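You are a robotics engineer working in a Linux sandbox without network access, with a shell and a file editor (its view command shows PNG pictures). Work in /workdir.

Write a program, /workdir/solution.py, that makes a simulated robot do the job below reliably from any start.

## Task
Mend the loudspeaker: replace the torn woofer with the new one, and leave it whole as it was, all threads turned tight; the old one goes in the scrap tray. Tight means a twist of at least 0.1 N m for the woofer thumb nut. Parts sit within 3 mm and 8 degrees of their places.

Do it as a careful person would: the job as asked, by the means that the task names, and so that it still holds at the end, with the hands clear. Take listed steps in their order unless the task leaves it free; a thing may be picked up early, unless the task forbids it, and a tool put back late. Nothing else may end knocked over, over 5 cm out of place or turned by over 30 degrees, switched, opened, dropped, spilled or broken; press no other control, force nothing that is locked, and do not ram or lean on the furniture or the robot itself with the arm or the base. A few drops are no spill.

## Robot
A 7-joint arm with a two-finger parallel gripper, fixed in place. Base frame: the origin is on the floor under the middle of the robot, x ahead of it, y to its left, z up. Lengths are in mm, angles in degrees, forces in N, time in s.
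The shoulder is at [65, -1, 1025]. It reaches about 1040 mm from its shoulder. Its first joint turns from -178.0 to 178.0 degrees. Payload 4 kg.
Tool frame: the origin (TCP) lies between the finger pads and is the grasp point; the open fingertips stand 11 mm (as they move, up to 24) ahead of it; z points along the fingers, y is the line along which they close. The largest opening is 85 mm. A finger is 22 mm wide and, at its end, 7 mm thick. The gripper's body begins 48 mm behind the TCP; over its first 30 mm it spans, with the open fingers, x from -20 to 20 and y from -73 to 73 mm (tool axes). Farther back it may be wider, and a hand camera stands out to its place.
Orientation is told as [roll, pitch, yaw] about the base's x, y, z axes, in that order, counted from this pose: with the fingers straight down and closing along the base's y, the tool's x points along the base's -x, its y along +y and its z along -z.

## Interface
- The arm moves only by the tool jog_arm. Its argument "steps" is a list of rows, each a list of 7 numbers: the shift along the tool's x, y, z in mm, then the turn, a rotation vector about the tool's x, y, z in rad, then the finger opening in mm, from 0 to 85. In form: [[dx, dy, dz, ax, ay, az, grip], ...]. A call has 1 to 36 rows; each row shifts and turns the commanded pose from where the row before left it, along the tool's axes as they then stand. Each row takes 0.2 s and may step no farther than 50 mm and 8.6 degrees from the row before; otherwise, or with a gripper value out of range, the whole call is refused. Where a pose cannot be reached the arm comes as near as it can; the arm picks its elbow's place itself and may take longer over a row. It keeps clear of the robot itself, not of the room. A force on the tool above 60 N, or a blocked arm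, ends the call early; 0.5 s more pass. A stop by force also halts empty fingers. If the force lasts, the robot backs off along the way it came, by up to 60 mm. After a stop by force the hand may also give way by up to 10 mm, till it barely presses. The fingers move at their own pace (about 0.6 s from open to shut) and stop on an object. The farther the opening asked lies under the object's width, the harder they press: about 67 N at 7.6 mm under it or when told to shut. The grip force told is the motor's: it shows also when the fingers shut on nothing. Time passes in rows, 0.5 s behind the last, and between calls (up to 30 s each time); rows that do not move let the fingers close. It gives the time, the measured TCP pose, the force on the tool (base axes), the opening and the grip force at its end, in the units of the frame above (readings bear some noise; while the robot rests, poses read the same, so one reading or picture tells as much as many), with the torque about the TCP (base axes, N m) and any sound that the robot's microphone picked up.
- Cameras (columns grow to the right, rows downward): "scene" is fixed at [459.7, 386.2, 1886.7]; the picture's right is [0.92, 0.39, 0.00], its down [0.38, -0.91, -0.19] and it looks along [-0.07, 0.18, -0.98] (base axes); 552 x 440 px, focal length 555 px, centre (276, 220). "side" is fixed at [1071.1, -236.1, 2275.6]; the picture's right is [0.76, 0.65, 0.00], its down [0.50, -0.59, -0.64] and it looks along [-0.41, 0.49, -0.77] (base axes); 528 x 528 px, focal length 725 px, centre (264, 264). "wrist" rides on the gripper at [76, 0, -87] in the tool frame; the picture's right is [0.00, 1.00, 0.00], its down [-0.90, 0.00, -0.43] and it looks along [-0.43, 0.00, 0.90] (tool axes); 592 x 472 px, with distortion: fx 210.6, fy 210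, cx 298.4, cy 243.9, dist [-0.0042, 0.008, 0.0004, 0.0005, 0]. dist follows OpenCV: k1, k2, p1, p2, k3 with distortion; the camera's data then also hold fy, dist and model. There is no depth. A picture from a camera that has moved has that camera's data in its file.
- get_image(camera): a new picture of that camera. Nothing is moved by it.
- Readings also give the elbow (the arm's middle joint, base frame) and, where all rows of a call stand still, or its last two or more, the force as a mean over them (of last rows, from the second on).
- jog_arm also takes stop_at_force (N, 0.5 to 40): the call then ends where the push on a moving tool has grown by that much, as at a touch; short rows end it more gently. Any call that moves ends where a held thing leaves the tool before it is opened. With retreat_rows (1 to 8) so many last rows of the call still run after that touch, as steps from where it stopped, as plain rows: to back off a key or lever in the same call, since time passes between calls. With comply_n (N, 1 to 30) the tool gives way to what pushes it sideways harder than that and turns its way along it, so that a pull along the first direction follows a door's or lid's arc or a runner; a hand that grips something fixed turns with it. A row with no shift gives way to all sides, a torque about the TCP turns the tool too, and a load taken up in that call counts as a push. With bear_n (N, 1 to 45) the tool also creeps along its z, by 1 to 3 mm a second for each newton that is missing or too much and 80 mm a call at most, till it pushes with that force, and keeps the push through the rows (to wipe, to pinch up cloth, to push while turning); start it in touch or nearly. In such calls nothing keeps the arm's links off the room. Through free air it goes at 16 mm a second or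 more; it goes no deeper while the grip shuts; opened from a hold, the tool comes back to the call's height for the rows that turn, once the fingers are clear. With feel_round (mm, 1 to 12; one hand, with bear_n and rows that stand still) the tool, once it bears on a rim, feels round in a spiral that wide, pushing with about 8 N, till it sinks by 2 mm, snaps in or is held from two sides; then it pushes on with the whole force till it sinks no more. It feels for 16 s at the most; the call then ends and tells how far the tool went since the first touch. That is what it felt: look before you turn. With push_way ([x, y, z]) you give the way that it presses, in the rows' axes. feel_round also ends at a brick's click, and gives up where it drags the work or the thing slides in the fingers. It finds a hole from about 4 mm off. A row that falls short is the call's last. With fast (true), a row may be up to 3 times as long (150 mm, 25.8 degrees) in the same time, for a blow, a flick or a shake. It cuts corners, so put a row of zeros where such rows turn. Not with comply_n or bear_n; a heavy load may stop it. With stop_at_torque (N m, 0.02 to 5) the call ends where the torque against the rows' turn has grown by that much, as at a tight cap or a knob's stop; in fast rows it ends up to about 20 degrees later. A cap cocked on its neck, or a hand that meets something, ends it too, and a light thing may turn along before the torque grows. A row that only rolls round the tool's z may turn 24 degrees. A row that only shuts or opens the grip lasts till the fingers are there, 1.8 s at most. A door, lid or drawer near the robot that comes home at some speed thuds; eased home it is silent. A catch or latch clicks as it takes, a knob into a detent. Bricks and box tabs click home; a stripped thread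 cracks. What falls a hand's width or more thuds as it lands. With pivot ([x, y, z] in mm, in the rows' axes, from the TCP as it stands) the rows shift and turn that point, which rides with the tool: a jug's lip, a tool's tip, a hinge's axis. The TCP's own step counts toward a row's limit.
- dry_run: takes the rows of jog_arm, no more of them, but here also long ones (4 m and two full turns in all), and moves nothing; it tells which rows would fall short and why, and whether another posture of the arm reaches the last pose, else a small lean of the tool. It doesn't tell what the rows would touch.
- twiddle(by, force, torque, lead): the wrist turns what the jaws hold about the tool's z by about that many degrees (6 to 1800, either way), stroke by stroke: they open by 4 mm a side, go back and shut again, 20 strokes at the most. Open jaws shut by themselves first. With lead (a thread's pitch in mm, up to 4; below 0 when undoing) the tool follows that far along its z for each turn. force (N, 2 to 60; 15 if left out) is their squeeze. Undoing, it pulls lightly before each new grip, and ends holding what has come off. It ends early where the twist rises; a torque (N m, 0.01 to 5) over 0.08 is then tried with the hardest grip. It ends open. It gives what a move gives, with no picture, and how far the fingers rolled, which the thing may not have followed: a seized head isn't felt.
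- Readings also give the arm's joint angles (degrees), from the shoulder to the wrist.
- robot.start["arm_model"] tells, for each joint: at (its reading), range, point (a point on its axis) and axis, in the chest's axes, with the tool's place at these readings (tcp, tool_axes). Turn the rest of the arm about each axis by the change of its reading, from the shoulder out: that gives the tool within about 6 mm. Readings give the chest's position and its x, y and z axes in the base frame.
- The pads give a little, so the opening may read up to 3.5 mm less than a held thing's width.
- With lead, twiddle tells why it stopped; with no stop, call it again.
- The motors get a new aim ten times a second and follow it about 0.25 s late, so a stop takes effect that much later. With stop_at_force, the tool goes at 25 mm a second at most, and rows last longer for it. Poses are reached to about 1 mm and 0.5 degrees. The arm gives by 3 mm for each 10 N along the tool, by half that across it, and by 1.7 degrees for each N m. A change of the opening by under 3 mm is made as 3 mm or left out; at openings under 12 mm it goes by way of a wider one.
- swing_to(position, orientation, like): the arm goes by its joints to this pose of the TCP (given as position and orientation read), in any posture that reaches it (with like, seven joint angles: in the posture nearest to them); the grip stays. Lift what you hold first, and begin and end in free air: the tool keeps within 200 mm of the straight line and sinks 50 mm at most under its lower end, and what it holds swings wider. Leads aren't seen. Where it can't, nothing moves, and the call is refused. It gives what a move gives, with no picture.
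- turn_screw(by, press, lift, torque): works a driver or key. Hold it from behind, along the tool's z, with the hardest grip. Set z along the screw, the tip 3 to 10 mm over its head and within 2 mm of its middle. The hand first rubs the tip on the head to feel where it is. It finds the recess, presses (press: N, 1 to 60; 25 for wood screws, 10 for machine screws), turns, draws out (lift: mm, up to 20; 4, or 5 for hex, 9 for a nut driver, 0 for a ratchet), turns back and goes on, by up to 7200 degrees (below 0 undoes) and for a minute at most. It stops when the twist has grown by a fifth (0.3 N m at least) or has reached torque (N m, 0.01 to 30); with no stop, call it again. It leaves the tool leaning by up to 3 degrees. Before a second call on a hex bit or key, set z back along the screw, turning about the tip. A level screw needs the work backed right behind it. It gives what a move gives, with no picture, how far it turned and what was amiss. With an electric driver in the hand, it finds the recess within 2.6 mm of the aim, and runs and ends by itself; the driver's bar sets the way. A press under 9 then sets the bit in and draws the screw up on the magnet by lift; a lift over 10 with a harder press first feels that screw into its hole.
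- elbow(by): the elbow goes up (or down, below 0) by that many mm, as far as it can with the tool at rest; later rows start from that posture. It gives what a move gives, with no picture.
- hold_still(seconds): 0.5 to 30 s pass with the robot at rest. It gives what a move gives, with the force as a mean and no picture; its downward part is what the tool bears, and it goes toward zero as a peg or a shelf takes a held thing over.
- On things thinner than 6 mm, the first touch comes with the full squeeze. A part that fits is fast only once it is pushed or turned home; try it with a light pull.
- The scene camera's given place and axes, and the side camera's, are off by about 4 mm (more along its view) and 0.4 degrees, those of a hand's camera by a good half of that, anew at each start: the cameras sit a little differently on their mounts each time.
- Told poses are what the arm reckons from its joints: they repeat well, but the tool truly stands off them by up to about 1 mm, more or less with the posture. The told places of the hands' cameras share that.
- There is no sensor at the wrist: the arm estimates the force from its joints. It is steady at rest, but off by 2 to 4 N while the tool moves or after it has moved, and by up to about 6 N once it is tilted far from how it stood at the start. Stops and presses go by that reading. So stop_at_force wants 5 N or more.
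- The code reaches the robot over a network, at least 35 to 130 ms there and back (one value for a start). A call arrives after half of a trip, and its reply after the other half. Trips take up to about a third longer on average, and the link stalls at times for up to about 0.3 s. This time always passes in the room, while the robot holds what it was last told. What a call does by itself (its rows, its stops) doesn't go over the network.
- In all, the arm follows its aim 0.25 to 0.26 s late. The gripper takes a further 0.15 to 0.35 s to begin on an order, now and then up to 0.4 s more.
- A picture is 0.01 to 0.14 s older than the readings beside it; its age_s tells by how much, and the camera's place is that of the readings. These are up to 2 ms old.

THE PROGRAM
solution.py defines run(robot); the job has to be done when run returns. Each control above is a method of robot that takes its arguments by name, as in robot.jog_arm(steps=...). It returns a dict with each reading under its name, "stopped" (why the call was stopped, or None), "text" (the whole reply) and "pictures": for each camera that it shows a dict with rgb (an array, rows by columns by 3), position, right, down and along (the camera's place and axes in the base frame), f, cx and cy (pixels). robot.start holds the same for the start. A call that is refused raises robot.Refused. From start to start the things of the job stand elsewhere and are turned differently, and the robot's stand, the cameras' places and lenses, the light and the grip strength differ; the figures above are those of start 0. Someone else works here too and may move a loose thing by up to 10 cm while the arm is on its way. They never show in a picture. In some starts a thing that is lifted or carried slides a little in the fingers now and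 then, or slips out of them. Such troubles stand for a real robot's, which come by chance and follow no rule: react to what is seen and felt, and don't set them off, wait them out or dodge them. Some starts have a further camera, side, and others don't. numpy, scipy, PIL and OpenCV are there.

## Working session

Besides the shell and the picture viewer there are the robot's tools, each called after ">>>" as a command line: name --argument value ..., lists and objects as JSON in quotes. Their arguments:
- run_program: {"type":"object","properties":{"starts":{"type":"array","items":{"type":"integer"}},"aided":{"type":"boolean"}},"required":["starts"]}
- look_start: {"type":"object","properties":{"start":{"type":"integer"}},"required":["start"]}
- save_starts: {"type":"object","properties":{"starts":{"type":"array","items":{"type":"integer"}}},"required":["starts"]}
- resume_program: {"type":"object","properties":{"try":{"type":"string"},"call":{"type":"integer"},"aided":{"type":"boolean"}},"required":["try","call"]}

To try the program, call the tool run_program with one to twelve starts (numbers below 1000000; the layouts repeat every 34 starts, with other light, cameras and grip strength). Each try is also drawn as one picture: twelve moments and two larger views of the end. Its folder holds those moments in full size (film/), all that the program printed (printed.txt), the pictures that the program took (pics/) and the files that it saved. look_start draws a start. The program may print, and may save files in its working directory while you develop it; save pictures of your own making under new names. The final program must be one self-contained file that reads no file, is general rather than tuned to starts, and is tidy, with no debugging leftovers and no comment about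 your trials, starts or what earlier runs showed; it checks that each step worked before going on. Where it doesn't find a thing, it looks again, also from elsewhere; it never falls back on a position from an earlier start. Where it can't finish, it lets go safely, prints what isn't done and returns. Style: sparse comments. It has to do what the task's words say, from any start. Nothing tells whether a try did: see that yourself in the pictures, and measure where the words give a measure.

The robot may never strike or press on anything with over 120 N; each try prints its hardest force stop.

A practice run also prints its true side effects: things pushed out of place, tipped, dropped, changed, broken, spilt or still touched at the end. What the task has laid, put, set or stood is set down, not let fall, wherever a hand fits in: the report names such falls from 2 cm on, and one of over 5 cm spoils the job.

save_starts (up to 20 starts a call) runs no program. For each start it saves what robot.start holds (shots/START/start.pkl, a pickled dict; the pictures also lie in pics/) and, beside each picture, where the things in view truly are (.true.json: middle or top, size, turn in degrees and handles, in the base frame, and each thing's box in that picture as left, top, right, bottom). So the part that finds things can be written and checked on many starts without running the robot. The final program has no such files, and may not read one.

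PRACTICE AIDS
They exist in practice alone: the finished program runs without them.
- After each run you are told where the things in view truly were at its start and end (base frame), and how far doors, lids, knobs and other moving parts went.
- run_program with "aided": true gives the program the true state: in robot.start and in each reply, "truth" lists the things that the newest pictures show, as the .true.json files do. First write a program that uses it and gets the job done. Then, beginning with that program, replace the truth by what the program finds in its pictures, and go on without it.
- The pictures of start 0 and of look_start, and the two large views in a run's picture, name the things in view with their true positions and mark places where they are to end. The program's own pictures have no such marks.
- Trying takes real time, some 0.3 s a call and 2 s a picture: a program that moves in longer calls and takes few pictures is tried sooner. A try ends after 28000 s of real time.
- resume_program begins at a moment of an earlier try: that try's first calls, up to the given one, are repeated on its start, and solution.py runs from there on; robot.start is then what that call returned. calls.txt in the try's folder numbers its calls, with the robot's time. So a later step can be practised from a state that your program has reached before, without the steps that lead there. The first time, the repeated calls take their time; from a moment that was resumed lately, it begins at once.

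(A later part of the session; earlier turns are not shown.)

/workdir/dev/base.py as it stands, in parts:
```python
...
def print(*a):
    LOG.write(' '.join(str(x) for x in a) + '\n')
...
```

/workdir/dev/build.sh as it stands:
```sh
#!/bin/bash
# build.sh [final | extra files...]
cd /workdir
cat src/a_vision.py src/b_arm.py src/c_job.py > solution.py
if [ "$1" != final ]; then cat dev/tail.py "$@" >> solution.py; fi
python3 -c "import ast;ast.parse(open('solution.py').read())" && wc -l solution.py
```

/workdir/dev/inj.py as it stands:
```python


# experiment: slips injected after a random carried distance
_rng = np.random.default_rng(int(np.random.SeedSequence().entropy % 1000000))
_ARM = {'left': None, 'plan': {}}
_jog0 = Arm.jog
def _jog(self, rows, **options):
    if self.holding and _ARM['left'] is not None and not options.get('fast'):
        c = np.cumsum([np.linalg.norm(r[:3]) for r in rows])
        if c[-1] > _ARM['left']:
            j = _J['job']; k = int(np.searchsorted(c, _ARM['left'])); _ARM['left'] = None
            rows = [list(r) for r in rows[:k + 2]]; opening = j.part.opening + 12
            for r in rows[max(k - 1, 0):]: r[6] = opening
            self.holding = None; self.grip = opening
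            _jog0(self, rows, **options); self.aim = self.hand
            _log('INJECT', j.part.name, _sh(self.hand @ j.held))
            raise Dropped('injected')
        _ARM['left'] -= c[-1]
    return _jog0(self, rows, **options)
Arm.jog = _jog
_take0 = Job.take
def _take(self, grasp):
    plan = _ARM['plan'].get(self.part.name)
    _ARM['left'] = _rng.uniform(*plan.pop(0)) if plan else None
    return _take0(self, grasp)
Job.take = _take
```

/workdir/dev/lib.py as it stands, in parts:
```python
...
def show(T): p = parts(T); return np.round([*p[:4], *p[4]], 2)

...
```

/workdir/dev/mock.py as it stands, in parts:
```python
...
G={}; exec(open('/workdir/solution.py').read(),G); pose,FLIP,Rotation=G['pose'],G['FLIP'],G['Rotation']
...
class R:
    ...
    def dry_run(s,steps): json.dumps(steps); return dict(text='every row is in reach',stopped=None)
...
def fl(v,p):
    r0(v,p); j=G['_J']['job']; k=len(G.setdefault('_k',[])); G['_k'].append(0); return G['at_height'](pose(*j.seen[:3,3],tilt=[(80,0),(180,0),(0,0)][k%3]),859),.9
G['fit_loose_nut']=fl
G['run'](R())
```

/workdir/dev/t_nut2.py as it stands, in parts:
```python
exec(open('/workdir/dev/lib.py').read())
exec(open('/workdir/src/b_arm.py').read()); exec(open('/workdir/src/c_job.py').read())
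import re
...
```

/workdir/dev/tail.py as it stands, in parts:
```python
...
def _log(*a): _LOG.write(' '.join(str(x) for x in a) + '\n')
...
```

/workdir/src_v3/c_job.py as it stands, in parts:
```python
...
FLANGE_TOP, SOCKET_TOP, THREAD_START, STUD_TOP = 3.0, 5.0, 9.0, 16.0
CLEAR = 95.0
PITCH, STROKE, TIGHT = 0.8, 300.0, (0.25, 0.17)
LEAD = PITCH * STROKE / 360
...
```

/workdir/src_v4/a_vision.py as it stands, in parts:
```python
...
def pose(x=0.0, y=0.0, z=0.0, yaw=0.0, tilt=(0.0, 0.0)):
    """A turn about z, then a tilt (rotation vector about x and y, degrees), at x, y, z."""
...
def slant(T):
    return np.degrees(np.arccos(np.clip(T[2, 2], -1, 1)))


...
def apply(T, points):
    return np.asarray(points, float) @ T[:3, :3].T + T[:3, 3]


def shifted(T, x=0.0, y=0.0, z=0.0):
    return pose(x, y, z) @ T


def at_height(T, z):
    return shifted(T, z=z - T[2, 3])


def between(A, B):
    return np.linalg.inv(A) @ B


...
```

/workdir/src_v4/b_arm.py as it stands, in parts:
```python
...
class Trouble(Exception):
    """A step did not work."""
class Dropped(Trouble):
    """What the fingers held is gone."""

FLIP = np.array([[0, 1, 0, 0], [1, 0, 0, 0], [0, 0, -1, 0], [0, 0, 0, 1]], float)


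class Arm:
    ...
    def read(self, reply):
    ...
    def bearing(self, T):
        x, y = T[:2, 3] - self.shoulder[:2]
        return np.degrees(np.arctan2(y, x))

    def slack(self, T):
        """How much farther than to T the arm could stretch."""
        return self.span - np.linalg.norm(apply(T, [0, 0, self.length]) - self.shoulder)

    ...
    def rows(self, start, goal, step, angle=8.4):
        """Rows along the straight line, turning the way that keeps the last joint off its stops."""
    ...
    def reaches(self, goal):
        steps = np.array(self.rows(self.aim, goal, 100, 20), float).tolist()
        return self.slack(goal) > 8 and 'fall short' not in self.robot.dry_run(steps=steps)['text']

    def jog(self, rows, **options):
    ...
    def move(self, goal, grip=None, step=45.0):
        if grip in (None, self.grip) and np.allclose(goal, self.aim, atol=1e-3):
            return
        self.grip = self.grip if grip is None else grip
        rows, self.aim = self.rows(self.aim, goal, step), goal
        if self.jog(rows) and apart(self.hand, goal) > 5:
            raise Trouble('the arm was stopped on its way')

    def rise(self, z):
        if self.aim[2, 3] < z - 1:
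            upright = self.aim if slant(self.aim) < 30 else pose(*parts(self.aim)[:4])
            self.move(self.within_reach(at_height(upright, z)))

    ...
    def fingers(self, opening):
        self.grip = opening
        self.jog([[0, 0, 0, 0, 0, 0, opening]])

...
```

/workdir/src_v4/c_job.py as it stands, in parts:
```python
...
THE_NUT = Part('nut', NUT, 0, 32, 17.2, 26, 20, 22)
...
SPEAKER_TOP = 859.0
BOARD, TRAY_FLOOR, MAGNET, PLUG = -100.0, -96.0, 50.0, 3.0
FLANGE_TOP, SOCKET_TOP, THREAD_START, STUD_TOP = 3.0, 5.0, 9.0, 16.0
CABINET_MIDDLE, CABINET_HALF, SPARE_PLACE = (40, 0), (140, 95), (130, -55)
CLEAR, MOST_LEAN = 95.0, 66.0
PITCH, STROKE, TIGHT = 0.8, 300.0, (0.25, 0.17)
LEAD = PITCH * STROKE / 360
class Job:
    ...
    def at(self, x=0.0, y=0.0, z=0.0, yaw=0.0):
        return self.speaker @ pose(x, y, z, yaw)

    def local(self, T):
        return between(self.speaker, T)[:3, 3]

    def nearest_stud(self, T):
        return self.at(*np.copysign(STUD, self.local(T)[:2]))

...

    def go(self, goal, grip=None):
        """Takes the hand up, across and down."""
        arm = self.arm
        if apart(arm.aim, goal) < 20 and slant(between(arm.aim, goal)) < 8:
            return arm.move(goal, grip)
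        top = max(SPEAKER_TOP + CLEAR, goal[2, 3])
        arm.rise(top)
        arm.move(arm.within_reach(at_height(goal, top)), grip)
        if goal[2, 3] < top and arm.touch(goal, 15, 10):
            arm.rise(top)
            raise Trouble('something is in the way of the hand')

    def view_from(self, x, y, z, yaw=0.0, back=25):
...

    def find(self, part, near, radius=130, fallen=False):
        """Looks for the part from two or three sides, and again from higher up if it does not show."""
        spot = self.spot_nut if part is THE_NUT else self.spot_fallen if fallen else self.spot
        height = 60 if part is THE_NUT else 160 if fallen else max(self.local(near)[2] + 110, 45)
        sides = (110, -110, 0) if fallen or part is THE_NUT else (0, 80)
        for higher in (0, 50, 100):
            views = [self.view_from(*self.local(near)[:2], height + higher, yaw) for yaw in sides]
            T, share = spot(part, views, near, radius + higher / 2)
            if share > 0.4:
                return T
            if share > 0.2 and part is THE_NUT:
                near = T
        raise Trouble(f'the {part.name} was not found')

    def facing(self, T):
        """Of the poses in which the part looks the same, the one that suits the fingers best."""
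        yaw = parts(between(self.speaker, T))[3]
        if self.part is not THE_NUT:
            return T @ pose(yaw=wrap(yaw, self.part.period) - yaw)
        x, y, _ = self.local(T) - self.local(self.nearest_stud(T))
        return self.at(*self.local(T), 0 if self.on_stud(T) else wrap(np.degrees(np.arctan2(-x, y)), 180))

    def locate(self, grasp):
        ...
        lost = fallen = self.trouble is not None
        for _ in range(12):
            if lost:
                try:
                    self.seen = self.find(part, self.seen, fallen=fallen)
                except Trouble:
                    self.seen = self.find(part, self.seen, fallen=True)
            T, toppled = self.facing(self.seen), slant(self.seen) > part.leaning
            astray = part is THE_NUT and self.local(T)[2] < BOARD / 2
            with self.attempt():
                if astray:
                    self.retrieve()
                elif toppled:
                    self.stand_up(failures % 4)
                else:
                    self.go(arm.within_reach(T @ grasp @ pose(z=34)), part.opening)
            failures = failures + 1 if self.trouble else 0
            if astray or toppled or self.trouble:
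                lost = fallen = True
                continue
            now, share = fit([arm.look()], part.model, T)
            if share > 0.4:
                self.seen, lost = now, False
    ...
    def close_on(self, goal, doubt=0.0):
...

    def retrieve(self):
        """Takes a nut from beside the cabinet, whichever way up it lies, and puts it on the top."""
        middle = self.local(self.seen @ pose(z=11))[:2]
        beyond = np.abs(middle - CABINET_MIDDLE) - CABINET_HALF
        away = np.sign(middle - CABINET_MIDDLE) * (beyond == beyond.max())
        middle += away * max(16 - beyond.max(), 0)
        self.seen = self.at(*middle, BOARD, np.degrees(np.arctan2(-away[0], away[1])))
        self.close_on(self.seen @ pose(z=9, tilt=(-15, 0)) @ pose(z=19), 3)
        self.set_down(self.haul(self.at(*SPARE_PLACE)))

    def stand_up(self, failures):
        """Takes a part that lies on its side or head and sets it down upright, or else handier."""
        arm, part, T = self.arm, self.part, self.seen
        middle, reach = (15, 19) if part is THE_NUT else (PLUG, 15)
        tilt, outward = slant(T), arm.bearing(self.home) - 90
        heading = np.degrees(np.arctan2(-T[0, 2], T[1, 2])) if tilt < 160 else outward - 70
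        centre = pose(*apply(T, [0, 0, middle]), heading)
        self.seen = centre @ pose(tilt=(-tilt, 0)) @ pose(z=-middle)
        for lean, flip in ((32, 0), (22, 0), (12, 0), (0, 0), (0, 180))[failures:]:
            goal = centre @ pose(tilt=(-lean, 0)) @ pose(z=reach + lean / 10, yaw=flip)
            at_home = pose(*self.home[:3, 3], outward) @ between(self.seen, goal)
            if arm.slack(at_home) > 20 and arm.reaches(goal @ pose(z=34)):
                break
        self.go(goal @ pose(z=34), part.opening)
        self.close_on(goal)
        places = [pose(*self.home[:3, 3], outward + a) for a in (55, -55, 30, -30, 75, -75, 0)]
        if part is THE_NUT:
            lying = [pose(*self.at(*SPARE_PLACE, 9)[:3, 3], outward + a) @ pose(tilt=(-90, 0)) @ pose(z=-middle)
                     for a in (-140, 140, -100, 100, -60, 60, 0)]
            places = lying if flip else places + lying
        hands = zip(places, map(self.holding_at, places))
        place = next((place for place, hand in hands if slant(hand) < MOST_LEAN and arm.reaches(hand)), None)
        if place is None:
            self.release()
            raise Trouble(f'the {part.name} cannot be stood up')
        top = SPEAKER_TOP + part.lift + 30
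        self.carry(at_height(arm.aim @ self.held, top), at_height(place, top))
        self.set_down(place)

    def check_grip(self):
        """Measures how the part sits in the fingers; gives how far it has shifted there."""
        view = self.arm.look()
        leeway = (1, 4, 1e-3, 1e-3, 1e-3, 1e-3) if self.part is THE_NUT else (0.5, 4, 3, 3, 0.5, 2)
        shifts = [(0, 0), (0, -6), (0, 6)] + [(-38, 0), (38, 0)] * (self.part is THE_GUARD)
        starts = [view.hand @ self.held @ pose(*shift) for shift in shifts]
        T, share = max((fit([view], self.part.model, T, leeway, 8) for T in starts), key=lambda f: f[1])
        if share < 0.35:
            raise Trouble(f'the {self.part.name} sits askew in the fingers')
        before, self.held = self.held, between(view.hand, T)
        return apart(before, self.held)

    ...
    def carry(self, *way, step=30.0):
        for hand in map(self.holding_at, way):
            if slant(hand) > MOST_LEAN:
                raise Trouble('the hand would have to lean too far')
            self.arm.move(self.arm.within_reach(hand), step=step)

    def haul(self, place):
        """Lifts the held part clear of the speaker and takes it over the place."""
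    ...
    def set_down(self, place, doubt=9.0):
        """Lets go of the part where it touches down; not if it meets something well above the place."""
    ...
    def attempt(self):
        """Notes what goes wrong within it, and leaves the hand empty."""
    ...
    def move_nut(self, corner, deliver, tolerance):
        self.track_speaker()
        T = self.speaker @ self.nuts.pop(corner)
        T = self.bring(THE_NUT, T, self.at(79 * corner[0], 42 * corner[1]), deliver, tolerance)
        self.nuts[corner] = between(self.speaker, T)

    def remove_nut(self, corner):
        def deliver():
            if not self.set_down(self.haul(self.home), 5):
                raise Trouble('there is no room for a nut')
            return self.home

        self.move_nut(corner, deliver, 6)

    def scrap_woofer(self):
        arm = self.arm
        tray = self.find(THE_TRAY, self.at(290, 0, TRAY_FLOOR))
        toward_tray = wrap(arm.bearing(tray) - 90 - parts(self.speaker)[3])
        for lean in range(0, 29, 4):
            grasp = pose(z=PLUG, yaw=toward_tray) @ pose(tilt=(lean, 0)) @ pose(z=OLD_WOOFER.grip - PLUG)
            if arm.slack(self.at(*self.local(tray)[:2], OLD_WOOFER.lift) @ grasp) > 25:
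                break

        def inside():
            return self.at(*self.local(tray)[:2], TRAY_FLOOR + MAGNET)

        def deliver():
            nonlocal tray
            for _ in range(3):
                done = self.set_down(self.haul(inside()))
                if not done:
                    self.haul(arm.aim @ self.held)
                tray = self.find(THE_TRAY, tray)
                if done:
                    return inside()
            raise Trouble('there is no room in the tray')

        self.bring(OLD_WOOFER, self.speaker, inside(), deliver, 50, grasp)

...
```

```bash
cd /workdir && python3 - <<'EOF'
p='src/c_job.py'
s=open(p).read()
def rep(a,b):
    global s
    assert s.count(a)==1,(s.count(a),a)
    s=s.replace(a,b)
def between_marks(a,b,new):
    global s
    i=s.index(a); j=s.index(b,i); s=s[:i]+new+s[j:]
rep("CLEAR, MOST_LEAN = 95.0, 66.0\n","CLEAR = 95.0\n")
rep("CABINET_MIDDLE, CABINET_HALF, SPARE_PLACE = (40, 0), (140, 95), (130, -55)","CABINET_MIDDLE, CABINET_HALF, SPARE_PLACE = np.array([(40, 0), (140, 95), (130, -55)])")
rep("""    def go(self, goal, grip=None):
""","""    def on_bench(self, T):
        return self.local(T)[2] < BOARD / 4

    def go(self, goal, grip=None):
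""")
between_marks("    def find(self, part, near","    def facing(",'''    def find(self, part, near, radius=130, fallen=False):
        """Looks for the part from two or three sides, and again from elsewhere if it does not show."""
        spot = self.spot_nut if part is THE_NUT else self.spot_fallen if fallen else self.spot
        x, y, z = self.local(near)
        height = 60 if part is THE_NUT else 160 if fallen else max(z + 110, 45)
        sides = (110, -110, 0) if fallen or part is THE_NUT else (0, 80)
        stations = [(near, 0), (near, 50), (near, 100)]
        if part is THE_NUT:
            outside = CABINET_MIDDLE + np.copysign(CABINET_HALF + 40, (x, y) - CABINET_MIDDLE)
            stations[2:] = (self.at(x, outside[1]), 0), (self.at(outside[0], y), 0)
        for T, higher in stations:
            views = [self.view_from(*self.local(T)[:2], height + higher, yaw) for yaw in sides]
            T, share = spot(part, views, T, radius + higher / 2)
            if share > 0.4:
                return T
        raise Trouble(f'the {part.name} was not found')

''')
rep("""            astray = part is THE_NUT and self.local(T)[2] < BOARD / 2
            with self.attempt():
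                if astray:
                    self.retrieve()
                elif toppled:
                    self.stand_up(failures % 4)
""","""            astray = part is THE_NUT and (self.on_bench(T) or toppled and failures % 2)
            if astray and self.on_bench(T) and self.on_bench(self.new_woofer):
                raise Trouble('a nut lies on the bench')
            with self.attempt():
                if astray:
                    self.retrieve()
                elif toppled:
                    self.stand_up(failures // 2 % 4)
""")
between_marks("    def retrieve(self):","    def check_grip(",'''    def retrieve(self):
        """Takes a nut, whichever way up, from beside a stud or the cabinet and puts it where there is room."""
        middle = self.local(self.seen @ pose(z=11))
        away = (middle - self.local(self.nearest_stud(self.seen)))[:2]
        if self.on_bench(self.seen):
            beyond = np.abs(middle[:2] - CABINET_MIDDLE) - CABINET_HALF
            away = np.sign(middle[:2] - CABINET_MIDDLE) * (beyond == beyond.max())
            middle[:2] += away * max(16 - beyond.max(), 0)
        self.seen = self.at(*middle - (0, 0, 9), np.degrees(np.arctan2(-away[0], away[1])))
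        grasps = [self.seen @ pose(z=9, tilt=(lean, 0)) @ pose(z=19) for lean in range(-15, 35, 5)]
        self.close_on(next((T for T in grasps if self.arm.slack(T) > 15), grasps[-1]), 3)
        self.set_down(self.haul(self.at(*SPARE_PLACE)))

    def stand_up(self, skip):
        """Takes a part that lies on its side or head and sets it down upright, or else handier."""
        arm, part, T = self.arm, self.part, self.seen
        middle, reach = (15, 19) if part is THE_NUT else (PLUG, 15)
        tilt, outward = slant(T), arm.bearing(self.home) - 90
        heading = np.degrees(np.arctan2(-T[0, 2], T[1, 2])) if tilt < 160 else outward - 100
        centre = pose(*apply(T, [0, 0, middle]), heading)
        self.seen = centre @ pose(tilt=(-tilt, 0)) @ pose(z=-middle)
        grasps = [centre @ pose(tilt=(-lean, 0)) @ pose(z=reach + lean / 10, yaw=flip)
                  for lean, flip in ((32, 0), (22, 0), (12, 0), (0, 0), (0, 180))[skip:]]
        places = [pose(*self.home[:3, 3], outward + a) for a in (55, -55, 30, -30, 75, -75, 0)]
        if part is THE_NUT:
            places += [pose(*self.at(*SPARE_PLACE, 9)[:3, 3], outward + a) @ pose(tilt=(-90, 0)) @ pose(z=-middle)
                       for a in (-140, 140, -100, 100, -60, 60, 0)]
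        plans = ((grasp, place) for grasp in grasps if arm.reaches(grasp @ pose(z=34))
                 for place in places if arm.reaches(place @ between(self.seen, grasp)))
        grasp, place = next(plans, (None, None))
        if grasp is None:
            raise Trouble(f'the {part.name} cannot be stood up')
        self.go(grasp @ pose(z=34), part.opening)
        self.close_on(grasp)
        top = SPEAKER_TOP + part.lift + 30
        self.carry(at_height(arm.aim @ self.held, top), at_height(place, top))
        self.set_down(place)

''')
between_marks("    def remove_nut(self, corner):","    def scrap_woofer(",'''    def remove_nut(self, corner):
        """A nut that rolls away once it is off is fetched when it is needed, with the bench clearer."""
        off = False

        def deliver():
            nonlocal off
            off = True
            if not self.set_down(self.haul(self.home), 5):
                raise Trouble('there is no room for a nut')
            return self.home

        try:
            self.move_nut(corner, deliver, 6)
        except Trouble:
            if not off:
                raise
            self.nuts[corner] = between(self.speaker, self.seen)

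''')
open(p,'w').write(s)
p='src/b_arm.py'
s=open(p).read()
rep("""[0, 0, 0, 1]], float)
""","""[0, 0, 0, 1]], float)
MOST_LEAN = 66.0
""")
rep("""        steps = np.array(self.rows(self.aim, goal, 100, 20), float).tolist()
        return self.slack(goal) > 8 and 'fall short' not in self.robot.dry_run(steps=steps)['text']
""","""        if self.slack(goal) < 8 or slant(goal) > MOST_LEAN:
            return False
        steps = np.array(self.rows(self.aim, goal, 100, 20), float).tolist()
        return 'fall short' not in self.robot.dry_run(steps=steps)['text']
""")
open(p,'w').write(s)
EOF
grep -n "def locate" -A42 src/c_job.py
```

```text
173:    def locate(self, grasp):
174-        """Brings the hand over the part, wherever it has got to."""
175-        arm, part, failures = self.arm, self.part, 0
176-        lost = fallen = self.trouble is not None
177-        for _ in range(12):
178-            if lost:
179-                try:
180-                    self.seen = self.find(part, self.seen, fallen=fallen)
181-                except Trouble:
182-                    self.seen = self.find(part, self.seen, fallen=True)
183-            T, toppled = self.facing(self.seen), slant(self.seen) > part.leaning
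184-            astray = part is THE_NUT and (self.on_bench(T) or toppled and failures % 2)
185-            if astray and self.on_bench(T) and self.on_bench(self.new_woofer):
186-                raise Trouble('a nut lies on the bench')
187-            with self.attempt():
188-                if astray:
189-                    self.retrieve()
190-                elif toppled:
191-                    self.stand_up(failures // 2 % 4)
192-                else:
193-                    self.go(arm.within_reach(T @ grasp @ pose(z=34)), part.opening)
194-            failures = failures + 1 if self.trouble else 0
195-            if astray or toppled or self.trouble:
196-                lost = fallen = True
197-                continue
198-            now, share = fit([arm.look()], part.model, T)
199-            if share > 0.4:
200-                self.seen, lost = now, False
201-                if apart(T, now) < 4:
202-                    return
203-            elif lost:
204-                return
205-            else:
206-                lost = True
207-        raise Trouble(f'the {part.name} cannot be got at')
208-
209-    # ------------------------------------------------------------ handling things
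210-
211-    def close_on(self, goal, doubt=0.0):
212-        arm, part = self.arm, self.part
213-        self.go(goal @ pose(z=20), part.opening + 3 * doubt)
214-        arm.trim(0.6)
215-        if not arm.touch(goal, 12, 4) or apart(arm.hand, goal) < 4:
```

```bash
cd /workdir && cat > dev/x6.py <<'EOF'
_haul0 = Job.haul
def _haul(job, place):
    if _ARM.get('board') and job.part is THE_NUT:
        _ARM['board'] = False; c = np.sign(job.local(job.arm.hand)[:2])
        if c[0] < 0 and _rng.random() < .6: p = (-100 - _rng.uniform(10, 22), c[1] * _rng.uniform(20, 70))
        else: p = (c[0] * _rng.uniform(50, 95), c[1] * (95 + _rng.uniform(9, 16)))
        back = job.arm.aim; pl = _haul0(job, job.at(*p))
        job.carry(at_height(pl, SPEAKER_TOP - 5))
        job.arm.holding = None; job.arm.fingers(36); job.arm.rise(SPEAKER_TOP + 70); job.arm.move(shifted(back, z=15))
        _log('INJECT board', np.round(p))
        raise Dropped('injected')
    return _haul0(job, place)
Job.haul = _haul
def _run0(robot):
    job = Job(robot); k = _rng.integers(1, 5)
    for name, step in job.steps()[:-1]:
        _ARM['board'] = name == 'undoing nut %d' % k
        _ARM['plan'] = {} if _ARM['board'] else {'nut': [(8, 45)] if 'undoing' in name else [(24, 58)]}
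        try: step()
        except Trouble as e:
            print('FAILED', name, e)
            if 'tighten' not in name or job.arm.holding: return
    print('done')
EOF
dev/build.sh dev/inj.py dev/x6.py && python3 dev/mock.py | tail -5; grep -E "^! |retrieve|stand_up" /tmp/mock/log.txt | cut -c1-100 | head -30
```

```text
1187 solution.py
done
   = stand_up 0 -> None  
   = stand_up 0 -> None  
   = stand_up 0 -> None  
   = stand_up 0 -> None  
   = stand_up 0 -> None  
   = stand_up 0 -> None  
   = stand_up 0 -> None  
   = stand_up 0 -> None  
!  seat Dropped injected
   = stand_up 0 -> None  
   = stand_up 0 -> None  
!  seat Dropped injected
   = stand_up 0 -> None  
   = stand_up 0 -> None  
!  seat Dropped injected
   = stand_up 0 -> None  
   = stand_up 0 -> None  
!  seat Dropped injected
   = stand_up 0 -> None  
   = stand_up 0 -> None  
```

```bash
cd /workdir && python3 - <<'EOF'
s=open('dev/mock.py').read()
s=s.replace("G['_k'].append(0); return G['at_height']","G['_k'].append(0)\n    if k%7==3: return j.at(-112,30,-91)@pose(tilt=(80,20)),.9\n    if k%11 in (5,6,7): return j.seen,.1\n    return G['at_height']")
open('dev/mock.py','w').write(s)
EOF
python3 dev/mock.py | tail -5; grep -E "^! |retrieve" /tmp/mock/log.txt | cut -c1-100 | sort | uniq -c; grep -B12 -m1 "= retrieve" /tmp/mock/log.txt | cut -c1-110
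```

```text
done
      5    = retrieve  -> None  
      2 !  bring Trouble a nut lies on the bench
      2 !  locate Trouble a nut lies on the bench
      4 !  seat Dropped injected
      2 !  set_down Dropped injected
  #556 jog 13  t470 (-126.1 19.4 95.0 y90.0 t0.0,-15.0) F [0, 0, 0] Tz 0 gap 35.0 0 j7 93.8 ez0 ['']
  #557 jog 15 stop_at_force=15 t471 (-126.1 19.4 -51.9 y90.0 t0.0,-15.0) F [0, 0, 0] Tz 0 gap 35.0 0 j7 93.8 e
  #558 jog 2  t472 (-126.1 19.4 -51.9 y90.0 t0.0,-15.0) F [0, 0, 0] Tz 0 gap 35.0 0 j7 93.8 ez0 ['']
  #559 jog 5 stop_at_force=12 t473 (-120.9 19.4 -71.2 y90.0 t0.0,-15.0) F [0, 0, 0] Tz 0 gap 35.0 0 j7 94.3 ez
  #560 jog 1  t474 (-120.9 19.4 -71.2 y90.0 t0.0,-15.0) F [0, 0, 0] Tz 0 gap 17.2 0 j7 94.3 ez0 ['']
  #561 jog 14  t475 (-120.9 19.4 61.4 y90.0 t0.0,-15.0) F [0, 0, 0] Tz 0 gap 17.2 0 j7 94.3 ez0 ['']
  #562 jog 26  t476 (125.1 -55.0 61.4 y90.0 t0.0,-15.0) F [0, 0, 0] Tz 0 gap 17.2 0 j7 118.5 ez0 ['']
  #563 jog 6 stop_at_force=12 t477 (125.1 -55.0 36.4 y90.0 t0.0,-15.0) F [0, 0, 0] Tz 0 gap 17.2 0 j7 118.5 ez
  #564 jog 15 stop_at_force=7.00 t478 (125.1 -55.0 14.4 y90.0 t0.0,-15.0) F [0, 0, 0] Tz 0 gap 17.2 0 j7 118.5
  #565 jog 1  t479 (125.1 -55.0 14.4 y90.0 t0.0,-15.0) F [0, 0, 0] Tz 0 gap 26.0 0 j7 118.5 ez0 ['']
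  #566 jog 1  t480 (116.3 -55.0 47.2 y90.0 t0.0,-15.0) F [0, 0, 0] Tz 0 gap 26.0 0 j7 117.8 ez0 ['']
   = set_down (130.0 -55.0 0.0 y90.0 t-0.0,0.0) -> True  
   = retrieve  -> None  
```

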